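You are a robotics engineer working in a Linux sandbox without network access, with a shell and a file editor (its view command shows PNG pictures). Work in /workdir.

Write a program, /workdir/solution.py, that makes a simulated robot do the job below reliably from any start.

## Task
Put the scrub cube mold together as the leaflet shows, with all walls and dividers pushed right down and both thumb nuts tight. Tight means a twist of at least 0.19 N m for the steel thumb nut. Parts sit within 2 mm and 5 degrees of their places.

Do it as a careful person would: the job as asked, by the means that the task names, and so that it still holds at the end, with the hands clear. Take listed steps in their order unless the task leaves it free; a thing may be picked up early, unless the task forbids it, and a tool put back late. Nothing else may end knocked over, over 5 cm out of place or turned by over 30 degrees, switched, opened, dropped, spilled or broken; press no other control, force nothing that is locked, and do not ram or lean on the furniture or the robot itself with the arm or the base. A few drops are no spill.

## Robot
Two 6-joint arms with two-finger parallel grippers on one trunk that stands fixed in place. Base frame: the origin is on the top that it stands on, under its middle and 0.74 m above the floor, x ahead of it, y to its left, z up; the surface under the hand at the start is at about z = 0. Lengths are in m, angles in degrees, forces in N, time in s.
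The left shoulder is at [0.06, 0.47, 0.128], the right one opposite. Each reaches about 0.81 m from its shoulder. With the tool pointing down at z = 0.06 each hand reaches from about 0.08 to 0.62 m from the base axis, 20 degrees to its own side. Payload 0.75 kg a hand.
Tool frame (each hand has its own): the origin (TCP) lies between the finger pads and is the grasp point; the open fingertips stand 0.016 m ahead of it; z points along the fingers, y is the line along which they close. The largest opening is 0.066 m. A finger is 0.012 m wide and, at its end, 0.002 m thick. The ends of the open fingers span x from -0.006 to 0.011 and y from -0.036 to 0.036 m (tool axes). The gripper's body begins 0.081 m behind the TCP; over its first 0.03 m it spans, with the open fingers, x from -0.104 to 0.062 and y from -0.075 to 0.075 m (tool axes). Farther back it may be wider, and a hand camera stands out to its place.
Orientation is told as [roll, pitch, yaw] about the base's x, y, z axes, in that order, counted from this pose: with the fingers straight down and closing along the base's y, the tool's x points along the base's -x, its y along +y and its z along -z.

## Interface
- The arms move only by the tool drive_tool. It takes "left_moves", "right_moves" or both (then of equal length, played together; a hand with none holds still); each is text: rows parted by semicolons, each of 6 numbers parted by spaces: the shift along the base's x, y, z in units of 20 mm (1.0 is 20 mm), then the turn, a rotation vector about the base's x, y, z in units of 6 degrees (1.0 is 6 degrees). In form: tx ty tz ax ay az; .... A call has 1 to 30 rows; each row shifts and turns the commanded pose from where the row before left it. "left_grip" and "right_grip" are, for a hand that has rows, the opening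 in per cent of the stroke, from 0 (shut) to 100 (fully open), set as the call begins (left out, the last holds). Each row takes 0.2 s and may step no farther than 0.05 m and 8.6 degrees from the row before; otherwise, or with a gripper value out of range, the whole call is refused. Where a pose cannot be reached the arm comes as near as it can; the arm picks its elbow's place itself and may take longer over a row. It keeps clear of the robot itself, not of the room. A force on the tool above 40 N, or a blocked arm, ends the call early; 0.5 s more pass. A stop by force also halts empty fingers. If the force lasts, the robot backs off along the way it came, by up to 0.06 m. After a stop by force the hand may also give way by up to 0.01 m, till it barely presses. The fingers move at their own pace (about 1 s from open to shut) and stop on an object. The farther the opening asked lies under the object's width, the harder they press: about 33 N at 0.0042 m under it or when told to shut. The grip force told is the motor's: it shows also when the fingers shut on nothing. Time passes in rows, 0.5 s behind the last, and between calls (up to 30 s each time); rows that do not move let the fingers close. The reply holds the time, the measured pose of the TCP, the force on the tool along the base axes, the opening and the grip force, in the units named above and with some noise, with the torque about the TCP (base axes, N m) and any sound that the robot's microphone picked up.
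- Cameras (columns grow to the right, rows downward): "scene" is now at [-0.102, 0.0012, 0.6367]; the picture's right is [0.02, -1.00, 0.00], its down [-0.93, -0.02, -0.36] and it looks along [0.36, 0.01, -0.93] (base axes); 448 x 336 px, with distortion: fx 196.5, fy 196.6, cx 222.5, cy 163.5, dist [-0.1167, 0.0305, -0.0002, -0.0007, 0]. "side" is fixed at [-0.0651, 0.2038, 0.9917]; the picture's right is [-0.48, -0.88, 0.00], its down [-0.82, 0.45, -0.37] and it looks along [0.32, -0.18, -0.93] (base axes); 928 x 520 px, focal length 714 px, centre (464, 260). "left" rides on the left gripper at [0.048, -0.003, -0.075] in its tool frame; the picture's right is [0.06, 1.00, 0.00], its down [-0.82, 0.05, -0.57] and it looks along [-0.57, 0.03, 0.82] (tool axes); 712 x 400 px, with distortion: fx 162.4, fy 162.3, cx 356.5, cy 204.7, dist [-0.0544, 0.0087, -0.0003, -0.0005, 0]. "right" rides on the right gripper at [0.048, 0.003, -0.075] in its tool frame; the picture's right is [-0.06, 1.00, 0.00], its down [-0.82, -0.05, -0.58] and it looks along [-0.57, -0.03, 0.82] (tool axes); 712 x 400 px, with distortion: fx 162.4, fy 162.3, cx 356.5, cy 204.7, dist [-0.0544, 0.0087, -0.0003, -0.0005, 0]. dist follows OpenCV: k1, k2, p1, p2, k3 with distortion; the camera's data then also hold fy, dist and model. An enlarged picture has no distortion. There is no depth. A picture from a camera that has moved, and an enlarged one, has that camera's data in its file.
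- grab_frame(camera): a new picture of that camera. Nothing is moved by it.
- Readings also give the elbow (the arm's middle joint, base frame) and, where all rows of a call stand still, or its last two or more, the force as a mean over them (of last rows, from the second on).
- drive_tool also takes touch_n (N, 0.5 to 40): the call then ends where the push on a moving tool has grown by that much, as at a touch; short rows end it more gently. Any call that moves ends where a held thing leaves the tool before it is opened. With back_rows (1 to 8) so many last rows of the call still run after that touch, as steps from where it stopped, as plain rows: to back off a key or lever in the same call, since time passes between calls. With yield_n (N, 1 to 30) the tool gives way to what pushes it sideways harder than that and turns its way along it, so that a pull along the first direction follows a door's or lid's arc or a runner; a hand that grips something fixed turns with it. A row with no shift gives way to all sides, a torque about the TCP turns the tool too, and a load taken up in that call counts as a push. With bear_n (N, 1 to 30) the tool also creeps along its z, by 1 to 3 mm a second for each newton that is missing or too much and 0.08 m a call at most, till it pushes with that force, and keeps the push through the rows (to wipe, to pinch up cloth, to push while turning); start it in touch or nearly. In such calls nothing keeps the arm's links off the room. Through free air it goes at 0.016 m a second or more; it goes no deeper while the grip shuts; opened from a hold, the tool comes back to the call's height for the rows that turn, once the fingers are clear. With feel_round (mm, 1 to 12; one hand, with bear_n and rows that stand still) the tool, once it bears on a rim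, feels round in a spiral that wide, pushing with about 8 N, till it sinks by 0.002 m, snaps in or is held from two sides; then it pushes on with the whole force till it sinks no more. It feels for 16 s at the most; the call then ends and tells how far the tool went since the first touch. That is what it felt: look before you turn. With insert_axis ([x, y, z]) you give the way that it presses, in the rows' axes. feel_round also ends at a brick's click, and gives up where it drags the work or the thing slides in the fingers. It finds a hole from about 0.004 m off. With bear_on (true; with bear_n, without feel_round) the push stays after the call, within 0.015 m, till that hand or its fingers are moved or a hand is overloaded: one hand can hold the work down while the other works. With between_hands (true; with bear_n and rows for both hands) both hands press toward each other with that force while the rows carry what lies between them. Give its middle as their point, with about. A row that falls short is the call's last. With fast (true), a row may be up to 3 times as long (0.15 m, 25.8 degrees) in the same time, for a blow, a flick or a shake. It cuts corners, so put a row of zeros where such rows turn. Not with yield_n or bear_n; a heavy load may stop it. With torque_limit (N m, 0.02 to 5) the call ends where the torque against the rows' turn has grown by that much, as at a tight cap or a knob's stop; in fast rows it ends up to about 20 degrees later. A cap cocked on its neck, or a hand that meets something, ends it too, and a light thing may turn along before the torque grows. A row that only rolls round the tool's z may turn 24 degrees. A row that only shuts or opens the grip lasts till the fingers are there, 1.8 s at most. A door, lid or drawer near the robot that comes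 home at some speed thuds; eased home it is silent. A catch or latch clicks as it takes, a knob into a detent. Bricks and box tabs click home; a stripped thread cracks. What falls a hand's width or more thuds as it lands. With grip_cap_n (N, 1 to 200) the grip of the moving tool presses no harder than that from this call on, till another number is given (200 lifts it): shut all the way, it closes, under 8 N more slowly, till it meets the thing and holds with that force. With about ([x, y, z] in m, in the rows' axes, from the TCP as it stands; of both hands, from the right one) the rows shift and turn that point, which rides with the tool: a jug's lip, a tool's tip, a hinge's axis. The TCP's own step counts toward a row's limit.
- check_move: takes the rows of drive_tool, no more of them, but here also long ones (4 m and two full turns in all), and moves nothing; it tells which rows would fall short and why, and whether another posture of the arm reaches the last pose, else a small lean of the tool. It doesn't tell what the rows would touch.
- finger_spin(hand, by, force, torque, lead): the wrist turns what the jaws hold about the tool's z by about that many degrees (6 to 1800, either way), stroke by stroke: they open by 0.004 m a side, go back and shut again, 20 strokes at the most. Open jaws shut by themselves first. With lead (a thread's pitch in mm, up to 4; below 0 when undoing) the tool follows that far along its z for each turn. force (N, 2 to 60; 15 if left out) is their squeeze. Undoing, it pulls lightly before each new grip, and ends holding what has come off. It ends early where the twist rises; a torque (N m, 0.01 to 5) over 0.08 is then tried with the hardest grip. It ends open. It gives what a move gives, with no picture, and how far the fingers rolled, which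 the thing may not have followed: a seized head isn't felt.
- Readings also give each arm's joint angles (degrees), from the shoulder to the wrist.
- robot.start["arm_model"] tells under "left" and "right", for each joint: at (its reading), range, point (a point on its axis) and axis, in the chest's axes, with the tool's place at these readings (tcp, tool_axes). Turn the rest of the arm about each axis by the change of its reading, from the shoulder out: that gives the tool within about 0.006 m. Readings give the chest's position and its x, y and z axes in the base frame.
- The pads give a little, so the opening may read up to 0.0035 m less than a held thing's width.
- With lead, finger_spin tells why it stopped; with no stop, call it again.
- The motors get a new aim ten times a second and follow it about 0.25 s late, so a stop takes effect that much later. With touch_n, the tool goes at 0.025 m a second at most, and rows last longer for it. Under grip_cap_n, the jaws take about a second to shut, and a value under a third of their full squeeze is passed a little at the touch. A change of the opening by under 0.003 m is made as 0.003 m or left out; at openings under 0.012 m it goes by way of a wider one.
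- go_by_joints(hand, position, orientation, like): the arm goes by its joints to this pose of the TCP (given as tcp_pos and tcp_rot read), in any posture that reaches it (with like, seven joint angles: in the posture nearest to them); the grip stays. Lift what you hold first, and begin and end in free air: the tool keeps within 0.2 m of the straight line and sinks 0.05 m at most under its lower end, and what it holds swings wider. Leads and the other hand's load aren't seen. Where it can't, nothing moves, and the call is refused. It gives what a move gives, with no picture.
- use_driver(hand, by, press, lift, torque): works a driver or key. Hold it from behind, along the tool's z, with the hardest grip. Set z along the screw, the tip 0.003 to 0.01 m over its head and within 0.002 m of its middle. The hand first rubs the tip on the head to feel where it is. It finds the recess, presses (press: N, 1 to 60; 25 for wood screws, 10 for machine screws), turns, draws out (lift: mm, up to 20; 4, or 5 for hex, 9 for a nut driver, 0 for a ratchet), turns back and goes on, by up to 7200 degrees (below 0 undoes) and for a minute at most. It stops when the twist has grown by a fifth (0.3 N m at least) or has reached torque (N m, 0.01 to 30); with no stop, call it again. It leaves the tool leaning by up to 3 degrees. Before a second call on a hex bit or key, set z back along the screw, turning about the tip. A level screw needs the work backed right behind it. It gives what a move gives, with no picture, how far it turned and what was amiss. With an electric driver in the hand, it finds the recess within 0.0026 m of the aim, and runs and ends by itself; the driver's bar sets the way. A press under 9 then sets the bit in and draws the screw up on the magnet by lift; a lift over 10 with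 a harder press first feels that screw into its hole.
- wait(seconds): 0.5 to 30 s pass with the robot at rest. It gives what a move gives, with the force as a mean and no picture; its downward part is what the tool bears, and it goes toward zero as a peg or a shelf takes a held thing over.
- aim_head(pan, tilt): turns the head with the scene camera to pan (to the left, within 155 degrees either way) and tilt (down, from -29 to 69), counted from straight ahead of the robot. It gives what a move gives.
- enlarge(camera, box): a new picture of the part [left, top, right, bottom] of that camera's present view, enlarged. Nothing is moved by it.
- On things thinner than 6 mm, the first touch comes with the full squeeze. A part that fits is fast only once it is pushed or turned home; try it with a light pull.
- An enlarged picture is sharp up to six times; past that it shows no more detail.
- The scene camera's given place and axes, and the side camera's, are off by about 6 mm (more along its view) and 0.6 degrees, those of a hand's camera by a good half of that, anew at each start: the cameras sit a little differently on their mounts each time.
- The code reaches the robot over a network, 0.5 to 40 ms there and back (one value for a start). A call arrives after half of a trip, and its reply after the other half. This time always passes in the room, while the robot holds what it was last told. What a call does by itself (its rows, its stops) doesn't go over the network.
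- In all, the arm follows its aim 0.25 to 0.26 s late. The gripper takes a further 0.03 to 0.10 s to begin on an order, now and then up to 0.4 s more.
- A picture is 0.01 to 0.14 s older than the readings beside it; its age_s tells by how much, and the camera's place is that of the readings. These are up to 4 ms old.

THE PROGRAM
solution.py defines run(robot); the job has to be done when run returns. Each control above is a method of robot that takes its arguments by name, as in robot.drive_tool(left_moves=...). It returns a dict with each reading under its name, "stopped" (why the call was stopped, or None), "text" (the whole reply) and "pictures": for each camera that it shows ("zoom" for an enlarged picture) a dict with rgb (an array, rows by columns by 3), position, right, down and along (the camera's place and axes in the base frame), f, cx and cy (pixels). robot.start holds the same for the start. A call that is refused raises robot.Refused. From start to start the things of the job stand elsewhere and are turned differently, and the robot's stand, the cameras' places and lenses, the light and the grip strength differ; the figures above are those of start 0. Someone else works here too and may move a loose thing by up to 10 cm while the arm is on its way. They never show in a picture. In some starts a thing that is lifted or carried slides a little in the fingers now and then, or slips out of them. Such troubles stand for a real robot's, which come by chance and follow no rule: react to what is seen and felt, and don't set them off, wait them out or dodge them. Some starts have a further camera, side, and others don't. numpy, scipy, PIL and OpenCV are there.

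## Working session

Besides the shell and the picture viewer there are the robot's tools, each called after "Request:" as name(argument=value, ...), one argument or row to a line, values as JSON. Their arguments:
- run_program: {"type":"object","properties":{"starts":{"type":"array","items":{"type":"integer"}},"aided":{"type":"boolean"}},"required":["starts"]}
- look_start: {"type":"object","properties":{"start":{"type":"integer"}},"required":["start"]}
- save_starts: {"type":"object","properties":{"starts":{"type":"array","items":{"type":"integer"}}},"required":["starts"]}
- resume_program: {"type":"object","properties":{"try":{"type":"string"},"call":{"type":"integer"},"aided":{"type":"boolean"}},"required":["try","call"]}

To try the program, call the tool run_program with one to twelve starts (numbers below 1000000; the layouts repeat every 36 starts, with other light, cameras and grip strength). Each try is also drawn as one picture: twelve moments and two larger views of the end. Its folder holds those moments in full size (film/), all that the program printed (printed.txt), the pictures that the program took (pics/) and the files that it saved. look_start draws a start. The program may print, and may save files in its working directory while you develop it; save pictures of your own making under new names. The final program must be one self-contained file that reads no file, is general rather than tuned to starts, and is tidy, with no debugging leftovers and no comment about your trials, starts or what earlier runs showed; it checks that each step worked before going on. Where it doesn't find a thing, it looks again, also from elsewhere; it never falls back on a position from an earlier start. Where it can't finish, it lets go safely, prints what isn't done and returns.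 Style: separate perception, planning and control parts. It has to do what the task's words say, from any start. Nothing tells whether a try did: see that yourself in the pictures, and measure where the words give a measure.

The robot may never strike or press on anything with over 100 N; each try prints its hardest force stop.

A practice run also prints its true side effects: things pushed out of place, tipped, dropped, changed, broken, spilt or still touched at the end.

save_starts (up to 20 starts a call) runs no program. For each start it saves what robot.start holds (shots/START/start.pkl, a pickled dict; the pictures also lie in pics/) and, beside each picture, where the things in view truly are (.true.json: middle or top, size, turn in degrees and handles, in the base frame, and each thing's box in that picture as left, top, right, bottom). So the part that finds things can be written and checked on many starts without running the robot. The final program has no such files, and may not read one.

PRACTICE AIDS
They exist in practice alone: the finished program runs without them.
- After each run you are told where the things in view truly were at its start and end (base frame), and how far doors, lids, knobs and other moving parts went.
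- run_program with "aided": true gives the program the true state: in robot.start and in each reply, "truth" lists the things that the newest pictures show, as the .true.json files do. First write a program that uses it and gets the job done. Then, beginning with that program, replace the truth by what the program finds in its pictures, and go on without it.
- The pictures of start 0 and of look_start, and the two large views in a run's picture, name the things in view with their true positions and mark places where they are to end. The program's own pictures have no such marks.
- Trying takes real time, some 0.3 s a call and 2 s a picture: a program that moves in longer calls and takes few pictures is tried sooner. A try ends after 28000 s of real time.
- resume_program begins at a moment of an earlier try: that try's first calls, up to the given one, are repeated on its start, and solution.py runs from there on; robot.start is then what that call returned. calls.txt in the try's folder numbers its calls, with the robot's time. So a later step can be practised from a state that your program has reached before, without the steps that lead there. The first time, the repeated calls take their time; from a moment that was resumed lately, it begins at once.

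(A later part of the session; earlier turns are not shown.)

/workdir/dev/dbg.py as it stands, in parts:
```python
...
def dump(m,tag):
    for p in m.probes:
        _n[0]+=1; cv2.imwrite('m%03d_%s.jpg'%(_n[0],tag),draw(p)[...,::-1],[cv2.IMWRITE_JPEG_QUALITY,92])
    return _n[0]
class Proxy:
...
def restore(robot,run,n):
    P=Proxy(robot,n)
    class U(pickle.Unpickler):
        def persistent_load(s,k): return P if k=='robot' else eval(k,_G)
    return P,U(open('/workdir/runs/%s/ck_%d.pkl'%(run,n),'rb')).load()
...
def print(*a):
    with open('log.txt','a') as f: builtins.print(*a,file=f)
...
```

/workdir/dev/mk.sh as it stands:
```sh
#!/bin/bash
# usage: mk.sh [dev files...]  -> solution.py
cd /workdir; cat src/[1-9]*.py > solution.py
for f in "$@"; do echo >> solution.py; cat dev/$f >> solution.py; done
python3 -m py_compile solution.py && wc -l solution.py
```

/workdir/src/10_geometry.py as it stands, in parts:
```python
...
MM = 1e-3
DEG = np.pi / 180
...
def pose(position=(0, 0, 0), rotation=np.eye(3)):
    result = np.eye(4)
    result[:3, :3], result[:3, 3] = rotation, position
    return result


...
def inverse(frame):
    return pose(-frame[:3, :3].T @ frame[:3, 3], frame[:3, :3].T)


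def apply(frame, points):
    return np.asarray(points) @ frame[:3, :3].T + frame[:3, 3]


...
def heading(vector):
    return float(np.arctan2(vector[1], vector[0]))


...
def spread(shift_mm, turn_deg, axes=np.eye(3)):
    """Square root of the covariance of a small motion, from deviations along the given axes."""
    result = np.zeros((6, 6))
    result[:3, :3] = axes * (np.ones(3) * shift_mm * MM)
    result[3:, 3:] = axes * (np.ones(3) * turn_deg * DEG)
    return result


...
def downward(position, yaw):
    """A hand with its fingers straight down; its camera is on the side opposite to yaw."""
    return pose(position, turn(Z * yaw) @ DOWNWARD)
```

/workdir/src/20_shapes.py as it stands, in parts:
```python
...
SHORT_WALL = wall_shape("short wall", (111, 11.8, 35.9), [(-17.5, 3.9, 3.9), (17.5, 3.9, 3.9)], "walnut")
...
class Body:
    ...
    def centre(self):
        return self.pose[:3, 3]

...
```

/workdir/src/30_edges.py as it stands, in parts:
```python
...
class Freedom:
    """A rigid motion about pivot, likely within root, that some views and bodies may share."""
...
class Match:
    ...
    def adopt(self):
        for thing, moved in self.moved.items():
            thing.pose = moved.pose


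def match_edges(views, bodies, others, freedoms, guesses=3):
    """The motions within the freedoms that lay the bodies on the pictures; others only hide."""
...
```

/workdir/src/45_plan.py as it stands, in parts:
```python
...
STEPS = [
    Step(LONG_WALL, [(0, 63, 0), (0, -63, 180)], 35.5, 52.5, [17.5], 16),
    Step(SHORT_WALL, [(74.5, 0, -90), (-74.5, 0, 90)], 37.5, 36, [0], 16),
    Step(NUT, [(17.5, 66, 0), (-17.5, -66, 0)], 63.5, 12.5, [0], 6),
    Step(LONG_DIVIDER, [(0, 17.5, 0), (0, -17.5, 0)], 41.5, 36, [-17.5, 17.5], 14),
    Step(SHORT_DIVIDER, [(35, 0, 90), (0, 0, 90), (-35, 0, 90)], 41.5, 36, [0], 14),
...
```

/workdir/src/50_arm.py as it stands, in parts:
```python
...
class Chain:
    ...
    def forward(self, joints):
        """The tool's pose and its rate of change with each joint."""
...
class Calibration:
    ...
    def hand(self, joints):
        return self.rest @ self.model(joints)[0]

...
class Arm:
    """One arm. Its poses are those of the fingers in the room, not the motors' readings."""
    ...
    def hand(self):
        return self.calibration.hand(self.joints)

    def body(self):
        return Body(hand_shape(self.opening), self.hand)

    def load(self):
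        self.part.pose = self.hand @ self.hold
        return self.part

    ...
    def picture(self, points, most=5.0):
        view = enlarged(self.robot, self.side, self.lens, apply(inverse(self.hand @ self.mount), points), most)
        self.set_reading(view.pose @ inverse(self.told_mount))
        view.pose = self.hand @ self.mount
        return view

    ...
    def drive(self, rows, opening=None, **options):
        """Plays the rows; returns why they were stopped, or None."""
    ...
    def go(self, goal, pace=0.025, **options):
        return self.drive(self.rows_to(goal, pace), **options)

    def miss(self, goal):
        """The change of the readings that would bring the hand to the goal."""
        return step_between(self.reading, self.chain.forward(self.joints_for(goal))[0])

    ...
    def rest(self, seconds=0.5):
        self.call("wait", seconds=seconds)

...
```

View /tmp/a.png

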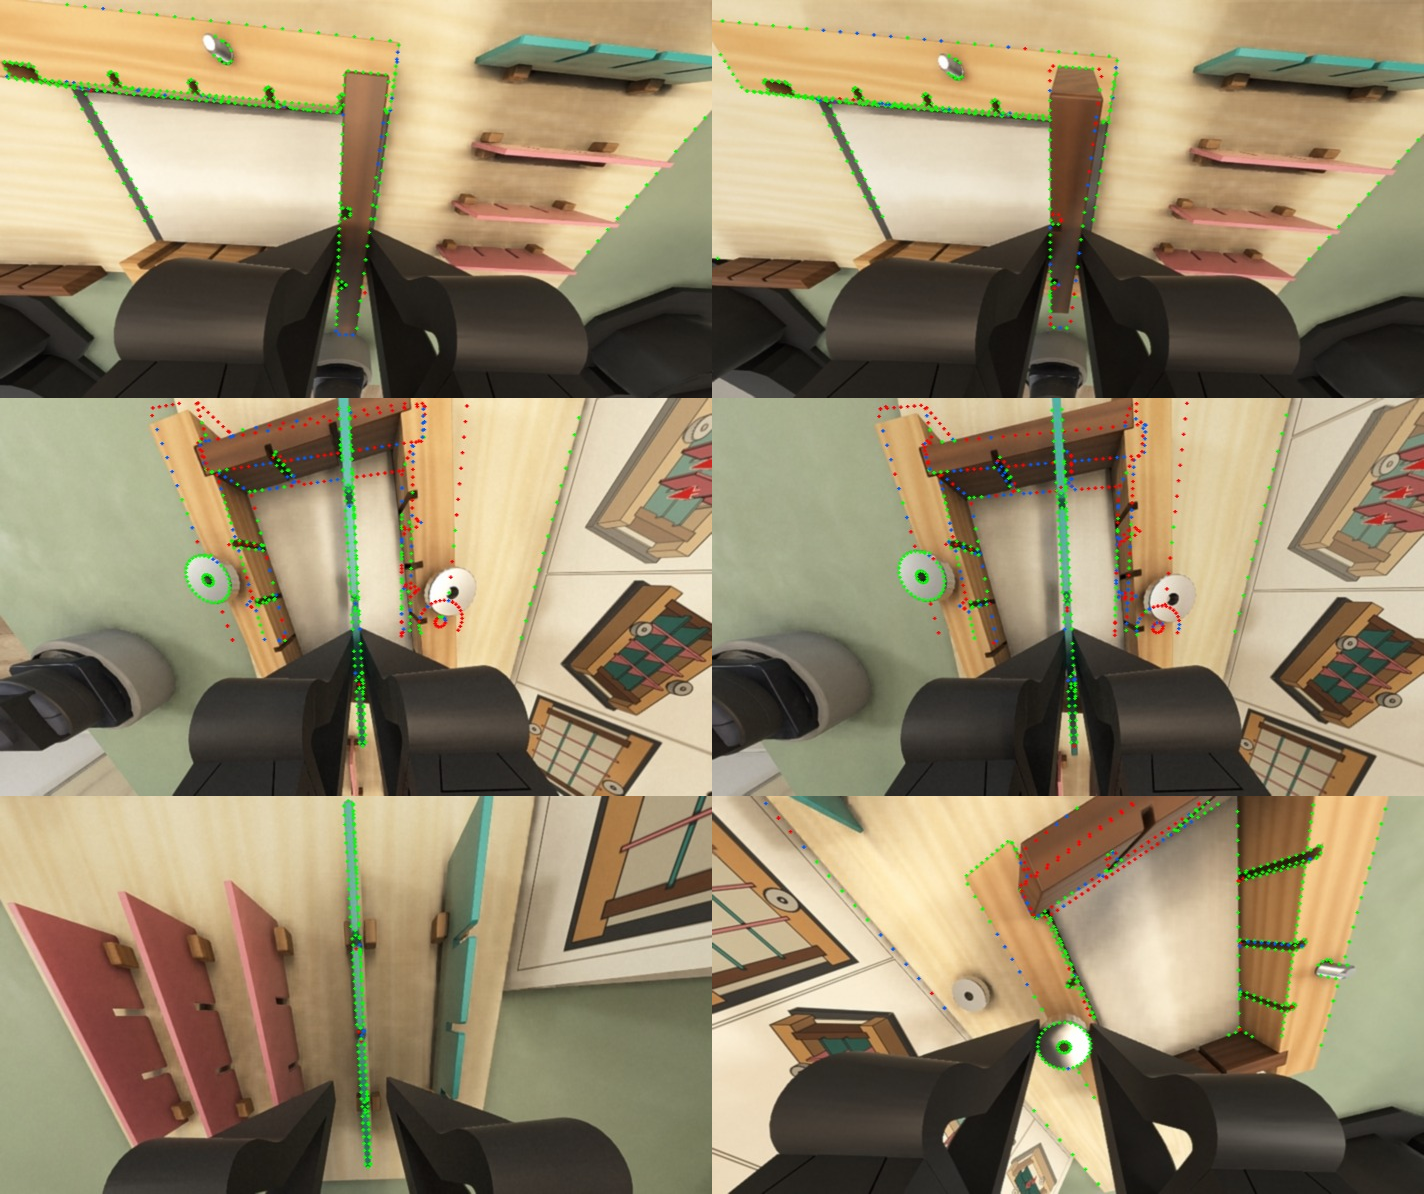

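```bash
cd /workdir/dev; cat > e9.py <<'E'
def run(robot):
    P=Proxy(robot); a=Arm(P,'left'); r=Arm(P,'right'); r.go(downward([.28,-.25,.25],0))
    a.go(downward([.28,.08,.16],-60*DEG)); a.go(downward([.28,.08,.11],-60*DEG),0.006); q0=a.joints.copy()
    def series(tag,f,n=10):
        Q=[];F=[];t=P.last['time']
        for k in range(n): f(k,(-1)**k); Q.append(np.degrees(a.joints-q0)); F.append(a.force)
        Q=np.array(Q); print(tag,'%.1fs'%((P.last['time']-t)/n),'sd',np.diff(Q,axis=0).std(0),np.diff(F,axis=0).std(0)); print('     q4',Q[:,4]); print('     q2',Q[:,2])
    row=lambda *v: np.array([v],float)*[MM,MM,MM,DEG,DEG,DEG]
    wrist=lambda: (apply(a.reading@inverse(a.chain.tool),a.chain.points[4])-a.reading[:3,3]).tolist()
    ax=a.chain.forward(a.joints)[1][3:,4]
    series('wait',lambda k,s:a.rest())
    series('zero',lambda k,s:a.drive(row(0,0,0,0,0,0)))
    series('tiny',lambda k,s:a.drive(row(.01*s,0,0,0,0,0)))
    series('small',lambda k,s:a.drive(row(.3*s,0,0,0,0,0)))
    series('small+zeros',lambda k,s:a.drive(np.r_[row(.3*s,0,0,0,0,0),np.zeros((2,6))]))
    series('rot',lambda k,s:a.drive(row(0,0,0,0,0,.2*s)))
    series('about',lambda k,s:a.drive(row(0,0,0,*(ax*.05)),about=wrist()))
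    series('about-',lambda k,s:a.drive(row(0,0,0,*(-ax*.05)),about=wrist()))
    series('touch',lambda k,s:a.drive(row(.3*s,0,0,0,0,0),touch_n=30))
    series('yield',lambda k,s:a.drive(row(.3*s,0,0,0,0,0),yield_n=30))
    series('torq',lambda k,s:a.drive(row(.3*s,0,0,0,0,.01),torque_limit=3))
E
./mk.sh dbg.py e9.py
```

```text
985 solution.py
```

Request:
run_program(
  starts=[0],
  aided=true,
)

```text
start 0: the program ran to its end; ended at 92 s after 113 calls; force stops 0; side effects: none; picture: runs/015_start0/film.png
truly, at the start (base frame, m): long mold wall middle [0.382, 0.307, 0.029], turned -90.0 degrees; short mold wall middle [0.257, 0.307, 0.027], turned -90.0 degrees; long divider middle [0.341, -0.15, 0.031], turned -90.0 degrees; long mold wall middle [0.32, 0.307, 0.029], turned -90.0 degrees; short mold wall middle [0.153, 0.318, 0.027], turned 92.0 degrees; long divider middle [0.386, -0.15, 0.031], turned -90.0 degrees; short divider middle [0.208, -0.15, 0.031], turned -90.0 degrees; short divider middle [0.253, -0.15, 0.031], turned -90.0 degrees; short divider middle [0.296, -0.15, 0.031], turned -90.0 degrees; steel thumb nut middle [0.388, 0.021, 0.017], turned -74.0 degrees; steel thumb nut middle [0.384, 0.11, 0.017], turned 0.0 degrees; mold base middle [0.257, 0.075, 0.043], turned -90.0 degrees; mold parts board middle [0.287, 0.075, 0.011], turned -90.0 degrees; mold leaflet middle [0.52, 0.075, 0.133], turned -90.0 degrees
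truly, at the end (base frame, m): long mold wall middle [0.382, 0.307, 0.029], turned -90.0 degrees; short mold wall middle [0.257, 0.307, 0.027], turned -90.0 degrees; long divider middle [0.341, -0.15, 0.031], turned -90.0 degrees; long mold wall middle [0.32, 0.307, 0.029], turned -90.0 degrees; short mold wall middle [0.153, 0.318, 0.027], turned 92.0 degrees; long divider middle [0.386, -0.15, 0.031], turned -90.0 degrees; short divider middle [0.208, -0.15, 0.031], turned -90.0 degrees; short divider middle [0.253, -0.15, 0.031], turned -90.0 degrees; short divider middle [0.296, -0.15, 0.031], turned -90.0 degrees; steel thumb nut middle [0.388, 0.021, 0.017], turned -74.0 degrees; steel thumb nut middle [0.384, 0.11, 0.017], turned 0.0 degrees; mold base middle [0.257, 0.075, 0.043], turned -90.0 degrees; mold parts board middle [0.287, 0.075, 0.011], turned -90.0 degrees; mold leaflet middle [0.52, 0.075, 0.133], turned -90.0 degrees
```

```bash
cd /workdir/runs; cat $(ls -d * | tail -1)/log.txt | cut -c1-330
```

```text
wait 1.0s sd [0.01 0.03 0.05 0.   0.06 0.01] [0.69 0.76 0.83]
     q4 [-0.05 -0.1  -0.03 -0.07 -0.15 -0.21 -0.11 -0.1  -0.14 -0.18]
     q2 [0.04 0.11 0.08 0.13 0.24 0.29 0.23 0.22 0.27 0.31]
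zero 0.7s sd [0.01 0.03 0.04 0.   0.06 0.04] [0.52 0.77 0.67]
     q4 [-0.2  -0.1  -0.12 -0.14 -0.16 -0.18 -0.2  -0.26 -0.29 -0.16]
     q2 [0.35 0.3  0.32 0.33 0.37 0.4  0.41 0.4  0.43 0.35]
tiny 0.7s sd [0.01 0.01 0.01 0.   0.01 0.01] [0.97 0.37 0.57]
     q4 [-0.17 -0.19 -0.21 -0.21 -0.23 -0.23 -0.24 -0.26 -0.27 -0.27]
     q2 [0.36 0.38 0.4  0.4  0.41 0.44 0.48 0.49 0.5  0.5 ]
small 0.7s sd [0.02 0.02 0.03 0.03 0.04 0.02] [1.65 3.09 0.94]
     q4 [-0.27 -0.26 -0.26 -0.26 -0.26 -0.25 -0.25 -0.25 -0.13 -0.14]
     q2 [0.5  0.47 0.47 0.45 0.45 0.42 0.42 0.42 0.33 0.37]
small+zeros 1.1s sd [0.01 0.01 0.02 0.   0.01 0.01] [1.03 1.6  0.72]
     q4 [-0.16 -0.17 -0.18 -0.18 -0.19 -0.17 -0.16 -0.14 -0.11 -0.11]
     q2 [0.39 0.41 0.42 0.42 0.44 0.41 0.39 0.37 0.34 0.31]
rot 0.7s sd [0.01 0.02 0.03 0.   0.04 0.03] [0.85 1.31 1.33]
     q4 [-0.11 -0.11 -0.12 -0.13 -0.13 -0.16 -0.16 -0.19 -0.08 -0.08]
     q2 [0.31 0.31 0.32 0.31 0.31 0.35 0.36 0.4  0.33 0.33]
about 0.7s sd [0.01 0.01 0.02 0.03 0.11 0.01] [1.77 3.04 1.26]
     q4 [-0.1  -0.1  -0.22 -0.26 -0.27 -0.27  0.04  0.02  0.01 -0.02]
     q2 [0.37 0.37 0.39 0.43 0.46 0.46 0.43 0.44 0.47 0.52]
about- 0.7s sd [0.01 0.03 0.04 0.   0.05 0.04] [1.51 2.9  0.93]
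     q4 [-0.02 -0.03  0.1   0.16  0.16  0.16  0.16  0.16  0.17  0.18]
     q2 [0.52 0.56 0.46 0.53 0.53 0.53 0.53 0.53 0.52 0.49]
touch 0.7s sd [0.02 0.01 0.02 0.03 0.01 0.03] [1.48 2.89 1.4 ]
     q4 [0.19 0.2  0.23 0.26 0.26 0.28 0.3  0.33 0.32 0.35]
     q2 [0.48 0.45 0.42 0.37 0.37 0.35 0.3  0.25 0.26 0.24]
yield 0.7s sd [0.   0.01 0.01 0.   0.01 0.03] [0.6  0.61 0.66]
     q4 [0.35 0.37 0.38 0.38 0.38 0.38 0.41 0.41 0.41 0.41]
     q2 [0.21 0.2  0.17 0.17 0.17 0.17 0.14 0.14 0.14 0.14]
torq 0.7s sd [0.01 0.04 0.06 0.03 0.19 0.04] [2.3  4.22 1.48]
     q4 [ 0.42 -0.19 -0.1  -0.13 -0.13 -0.15 -0.16 -0.16 -0.16 -0.13]
     q2 [0.11 0.29 0.25 0.31 0.31 0.32 0.34 0.36 0.36 0.38]
```

```bash
cd /workdir/dev; cat > e10.py <<'E'
def run(robot):
    P,(kit,arms,mv)=restore(robot,'013_start0',302)
    a,nut=mv.arm,mv.part; a.load(); a.part=None; kit.loose.remove(nut)
    bad=[p for p in kit.placed if p.shape is SHORT_WALL and p.centre[1]<0.05]; mold=[kit.base]+[p for p in kit.placed if p not in bad]
    def look(tag):
        v=a.picture(apply(a.hand,[(0.085,0,0.04),(-0.1,0,0)])); hb=a.body()
        m=match_edges([v],mold+[nut],[hb],[Freedom(mold+[nut],nut.centre,spread(1.5,[.3,.3,2])),Freedom([nut],nut.centre,spread([.3,.3,1],[1,1,0]))]); m.adopt()
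        g=kit.base.pose@STEPS[2].places[0]
        print('#%d'%dump(m,tag),tag,'t%.0f'%P.last['time'],'nut',(nut.centre-g[:3,3])/MM,'hand',(a.hand[:3,3]-g[:3,3])/MM,'tilt',a.hand[:2,2]/DEG,'mold yaw %.1f'%(heading(kit.base.pose[:3,0])/DEG),'%.2f'%m.support,'w%.0f'%(a.joints[5]/DEG),a.force,a.torque[2],a.opening)
    def roll(to,**k):
        d=to*DEG-a.joints[5]; n=int(np.ceil(abs(d)/(23*DEG)))
        return a.drive([np.r_[0,0,0,-a.reading[:3,2]*d/n]]*n,**k)
    look('start'); a.drive([[0,0,0.005,0,0,0]]); look('unload')
    for k in range(8):
        stop=roll(-160,torque_limit=0.15); look('turned')
        if stop: break
        a.drive([[0,0,0.003 if k==0 else 0,0,0,0]],opening=0.036); look('open')
        roll(160); look('back')
        m=a.miss(pose(nut.centre+Z*0.0145,a.hand[:3,:3])); m[3:]=0; a.drive([m]); look('centred')
        a.drive(np.zeros((1,6)),opening=0); look('shut')
    for k in range(8):
        a.drive([np.r_[0,0,0,a.reading[:3,2]*1.5*DEG]]); look('step')
E
./mk.sh dbg.py e10.py
```

```text
986 solution.py
```

Request:
resume_program(
  try="013_start0",
  call=302,
  aided=true,
)

```text
start 0: the program ran to its end; ended at 381 s after 81 calls; force stops 0; side effects: mould nut1 is still touched; mould end0 does not stay where it was left; picture: runs/016_start0/film.png
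truly, at the start (base frame, m): long mold wall middle [0.382, 0.307, 0.029], turned -90.0 degrees; short mold wall middle [0.257, 0.307, 0.027], turned -90.0 degrees; long divider middle [0.341, -0.15, 0.031], turned -90.0 degrees; long mold wall middle [0.32, 0.307, 0.029], turned -90.0 degrees; short mold wall middle [0.153, 0.318, 0.027], turned 92.0 degrees; long divider middle [0.386, -0.15, 0.031], turned -90.0 degrees; short divider middle [0.208, -0.15, 0.031], turned -90.0 degrees; short divider middle [0.253, -0.15, 0.031], turned -90.0 degrees; short divider middle [0.296, -0.15, 0.031], turned -90.0 degrees; steel thumb nut middle [0.388, 0.021, 0.017], turned -74.0 degrees; steel thumb nut middle [0.384, 0.11, 0.017], turned 0.0 degrees; mold base middle [0.257, 0.075, 0.043], turned -90.0 degrees; mold parts board middle [0.287, 0.075, 0.011], turned -90.0 degrees; mold leaflet middle [0.52, 0.075, 0.133], turned -90.0 degrees
truly, at the end (base frame, m): long mold wall middle [0.198, 0.083, 0.045], turned 102.0 degrees; short mold wall middle [0.276, 0.024, 0.066], turned -168.0 degrees; long divider middle [0.341, -0.15, 0.031], turned -90.0 degrees; long mold wall middle [0.322, 0.11, 0.045], turned -78.0 degrees; short mold wall middle [0.245, 0.169, 0.047], turned 12.0 degrees; long divider middle [0.386, -0.15, 0.031], turned -90.0 degrees; short divider middle [0.208, -0.15, 0.031], turned -90.0 degrees; short divider middle [0.253, -0.15, 0.031], turned -90.0 degrees; short divider middle [0.296, -0.15, 0.031], turned -90.0 degrees; steel thumb nut middle [0.388, 0.021, 0.017], turned -74.0 degrees; steel thumb nut middle [0.328, 0.094, 0.073], turned -5.0 degrees; mold parts board middle [0.287, 0.075, 0.011], turned -90.0 degrees; mold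 base middle [0.26, 0.097, 0.043], turned -78.0 degrees; mold leaflet middle [0.52, 0.075, 0.133], turned -90.0 degrees
```

```bash
cd /workdir/runs; cat $(ls -d * | tail -1)/log.txt | cut -c1-330 | sed 's/  */ /g'
```

```text
#1 start t310 nut [-0.42 0.2 5.9 ] hand [-0.3 0.56 18.87] tilt [ 0.01 -0.87] mold yaw -90.3 0.56 w119 [-4.1 4.2 13.6] 0.04 0.0242
#2 unload t310 nut [-0.42 0.23 5.94] hand [-0.32 0.6 18.91] tilt [ 0.01 -0.87] mold yaw -90.3 0.56 w119 [-6.7 7.5 3.8] 0.0 0.025
#3 turned t314 nut [-0.46 0.26 5.56] hand [-0.64 0.28 18.03] tilt [-0.55 0.61] mold yaw -90.5 0.56 w-159 [ 2.2 -4.6 10. ] 0.06 0.025
#4 open t315 nut [-0.51 0.23 5.66] hand [ 1.39 0.01 17.91] tilt [-0.11 0.34] mold yaw -90.5 0.57 w-160 [ 0.4 -2.2 1.2] -0.01 0.0359
#5 back t318 nut [-0.42 0.24 5.63] hand [ 2.23 -0.89 11.79] tilt [-1.3 0.8] mold yaw -90.1 0.51 w159 [ 8.2 -13.2 0. ] 0.03 0.0359
#6 centred t319 nut [-0.4 0.09 5.79] hand [ 1.47 0.56 17.71] tilt [-1.12 0.57] mold yaw -90.4 0.52 w159 [ 9.6 -14. -0.5] 0.01 0.0359
#7 shut t320 nut [-0.38 0.22 5.51] hand [-0.43 0.34 17.71] tilt [-1.23 0.78] mold yaw -90.4 0.49 w159 [ 5.7 -10.5 0.2] 0.02 0.0242
#8 turned t324 nut [-0.25 0.42 5.21] hand [ 0.12 -0.25 18.91] tilt [-1.02 2.85] mold yaw -88.5 0.55 w-159 [ 6.6 -10.1 0.3] 0.08 0.0242
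#9 open t325 nut [-0.26 0.42 5.17] hand [-1.38 -4.03 18.86] tilt [-0.7 2.06] mold yaw -88.5 0.57 w-159 [ 7.5 -11.6 -0.8] -0.03 0.0363
#10 back t328 nut [-0.39 0.42 4.81] hand [-2.85 -5.44 19.05] tilt [-2.42 1.75] mold yaw -88.3 0.52 w159 [ 6. -9.4 -1.3] 0.01 0.0363
#11 centred t329 nut [-0.52 0.34 4.55] hand [-1.45 -0.64 19.69] tilt [-2.43 1.74] mold yaw -88.3 0.52 w158 [ 9.1 -14.2 0.9] 0.05 0.0363
#12 shut t330 nut [-0.42 0.42 4.38] hand [-0.26 0.38 19.31] tilt [-2.18 1.8 ] mold yaw -88.3 0.51 w158 [ 10. -14.8 -1.5] 0.02 0.025
#13 turned t334 nut [-0.35 0.54 4.11] hand [ 0.02 -0.36 21.88] tilt [-1.2 3.42] mold yaw -86.4 0.56 w-158 [ 5.4 -8.1 4.2] 0.01 0.0242
#14 open t335 nut [-0.36 0.48 4.03] hand [-1.42 -3.29 21.78] tilt [-1.34 2.77] mold yaw -86.4 0.56 w-159 [-0.6 2.6 -3.9] -0.02 0.0363
#15 back t338 nut [-0.49 0.44 3.73] hand [-1.67 -5.71 18.44] tilt [-2.83 2.54] mold yaw -86.0 0.53 w159 [ 5.1 -7.6 -1.7] 0.03 0.0363
#16 centred t339 nut [-0.59 0.36 3.57] hand [-2.01 -0.72 18.52] tilt [-2.97 2.77] mold yaw -86.3 0.52 w159 [ 9.1 -15.1 -0.6] 0.07 0.0363
#17 shut t340 nut [-0.49 0.46 3.48] hand [-0.24 0.34 18.45] tilt [-2.64 2.47] mold yaw -86.3 0.50 w159 [ 10.1 -15.8 -0.6] 0.01 0.025
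#18 turned t344 nut [-0.42 0.58 3.2 ] hand [ 0.36 -0.74 21.68] tilt [-1.93 4.4 ] mold yaw -84.3 0.57 w-159 [ 4.3 -5. 1. ] 0.03 0.0246
#19 open t345 nut [-0.43 0.56 3.16] hand [-0.28 -4.47 21.46] tilt [-1.8 3.54] mold yaw -84.2 0.57 w-160 [ 5.6 -9.1 -0.5] 0.01 0.0363
#20 back t348 nut [-0.47 0.54 2.77] hand [-1.62 -5.35 19.48] tilt [-3.33 3.71] mold yaw -84.0 0.52 w159 [ 9. -13.6 0.5] 0.02 0.0363
#21 centred t349 nut [-0.5 0.49 2.81] hand [-2.37 -0.53 17.6 ] tilt [-3.39 3.75] mold yaw -84.0 0.51 w159 [ 9.3 -14.8 -0.1] 0.06 0.0363
#22 shut t350 nut [-0.5 0.4 2.7] hand [-0.2 0.3 17.3] tilt [-3.33 3.5 ] mold yaw -84.0 0.49 w159 [ 9.1 -13.7 -1.1] 0.0 0.025
#23 turned t354 nut [-0.4 0.58 2.27] hand [ 0.64 -1.09 21.04] tilt [-2.43 5.01] mold yaw -82.3 0.55 w-159 [ 6. -7.6 5.7] 0.0 0.0242
#24 open t355 nut [-0.44 0.61 2.18] hand [ 0.62 -2.92 20.97] tilt [-2.28 4.55] mold yaw -82.2 0.56 w-159 [ 2.9 -3.4 0.3] -0.01 0.0363
#25 back t358 nut [-0.46 0.63 1.82] hand [-2.13 -5.99 17.1 ] tilt [-4.04 4.5 ] mold yaw -82.1 0.52 w159 [ 9.3 -14.2 0.3] -0.01 0.0363
#26 centred t359 nut [-0.5 0.56 1.82] hand [-1.9 -0.59 17.55] tilt [-3.97 4.6 ] mold yaw -82.1 0.51 w159 [ 9.2 -14.1 0.2] 0.04 0.0363
#27 shut t360 nut [-0.51 0.54 1.9 ] hand [-0.17 0.39 17.4 ] tilt [-3.66 4.67] mold yaw -82.1 0.49 w159 [ 8.4 -12.7 -0.3] 0.04 0.025
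#28 turned t364 nut [-0.4 0.69 1.48] hand [ 0.08 -0.79 20.2 ] tilt [-3.2 6.34] mold yaw -80.7 0.55 w-159 [ 3. -4.8 2.5] 0.03 0.025
#29 open t365 nut [-0.4 0.67 1.33] hand [ 1.78 -4.73 19.64] tilt [-2.71 5.18] mold yaw -80.5 0.57 w-159 [ 4.2 -6.2 -1.2] -0.04 0.0359
#30 back t369 nut [-0.53 0.57 0.9 ] hand [ 1.25 -4.21 16.06] tilt [-4.15 5.26] mold yaw -80.2 0.50 w159 [ 10. -14.2 -0.1] 0.02 0.0359
#31 centred t369 nut [-0.51 0.43 1.03] hand [-1.7 0.35 15.91] tilt [-4.07 5.21] mold yaw -80.3 0.51 w159 [ 9. -14. 0.3] 0.02 0.0359
#32 shut t370 nut [-0.39 0.42 1.07] hand [-0.3 1.5 16.23] tilt [-3.99 5.23] mold yaw -80.3 0.49 w159 [ 5.8 -8.4 -1.5] 0.01 0.0246
 STOP 366 drive_tool stopped in row 14 (left hand): the torque grew by the amount asked; the commanded pose is now the measured one
#33 turned t374 nut [-0.39 0.59 0.36] hand [-0.22 -1.6 19.26] tilt [-3.85 7.7 ] mold yaw -78.1 0.64 w-112 [-0.7 2.4 -4.2] -0.2 0.0246
#34 step t375 nut [-0.34 0.52 0.27] hand [-0.12 -1.75 19.15] tilt [-3.86 7.72] mold yaw -78.2 0.64 w-112 [-3.6 8.3 -5.8] 0.01 0.0246
#35 step t376 nut [-0.32 0.48 0.28] hand [-0.01 -1.81 19.16] tilt [-3.99 7.8 ] mold yaw -78.1 0.64 w-112 [-4.2 5.9 -3.4] 0.22 0.0246
#36 step t377 nut [-0.32 0.42 0.16] hand [ 0.21 -1.77 19.15] tilt [-4.01 7.8 ] mold yaw -78.1 0.64 w-113 [ 2.1 -2.8 -0.4] 0.32 0.0246
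#37 step t377 nut [-0.35 0.37 0.35] hand [ 0.34 -1.75 19.21] tilt [-4.02 7.79] mold yaw -78.1 0.62 w-115 [ 5. -6.1 0. ] 0.33 0.0246
#38 step t378 nut [-0.35 0.33 0.37] hand [ 0.51 -1.8 19.2 ] tilt [-4. 7.77] mold yaw -78.2 0.63 w-116 [ 3.4 -5.1 0.5] 0.4 0.0246
#39 step t379 nut [-0.39 0.33 0.21] hand [ 0.81 -1.69 19.19] tilt [-3.99 7.74] mold yaw -78.2 0.61 w-117 [ 4.2 -5.8 1.9] 0.4 0.0246
#40 step t380 nut [-0.45 0.3 0.21] hand [ 1.09 -1.65 19.28] tilt [-4.14 7.62] mold yaw -78.1 0.62 w-119 [ 3.2 -4.4 0.6] 0.41 0.0246
#41 step t381 nut [-0.49 0.29 0.12] hand [ 1.31 -1.65 19.23] tilt [-4.1 7.62] mold yaw -78.1 0.61 w-120 [ 1.4 -2.7 -1.1] 0.4 0.0246
```

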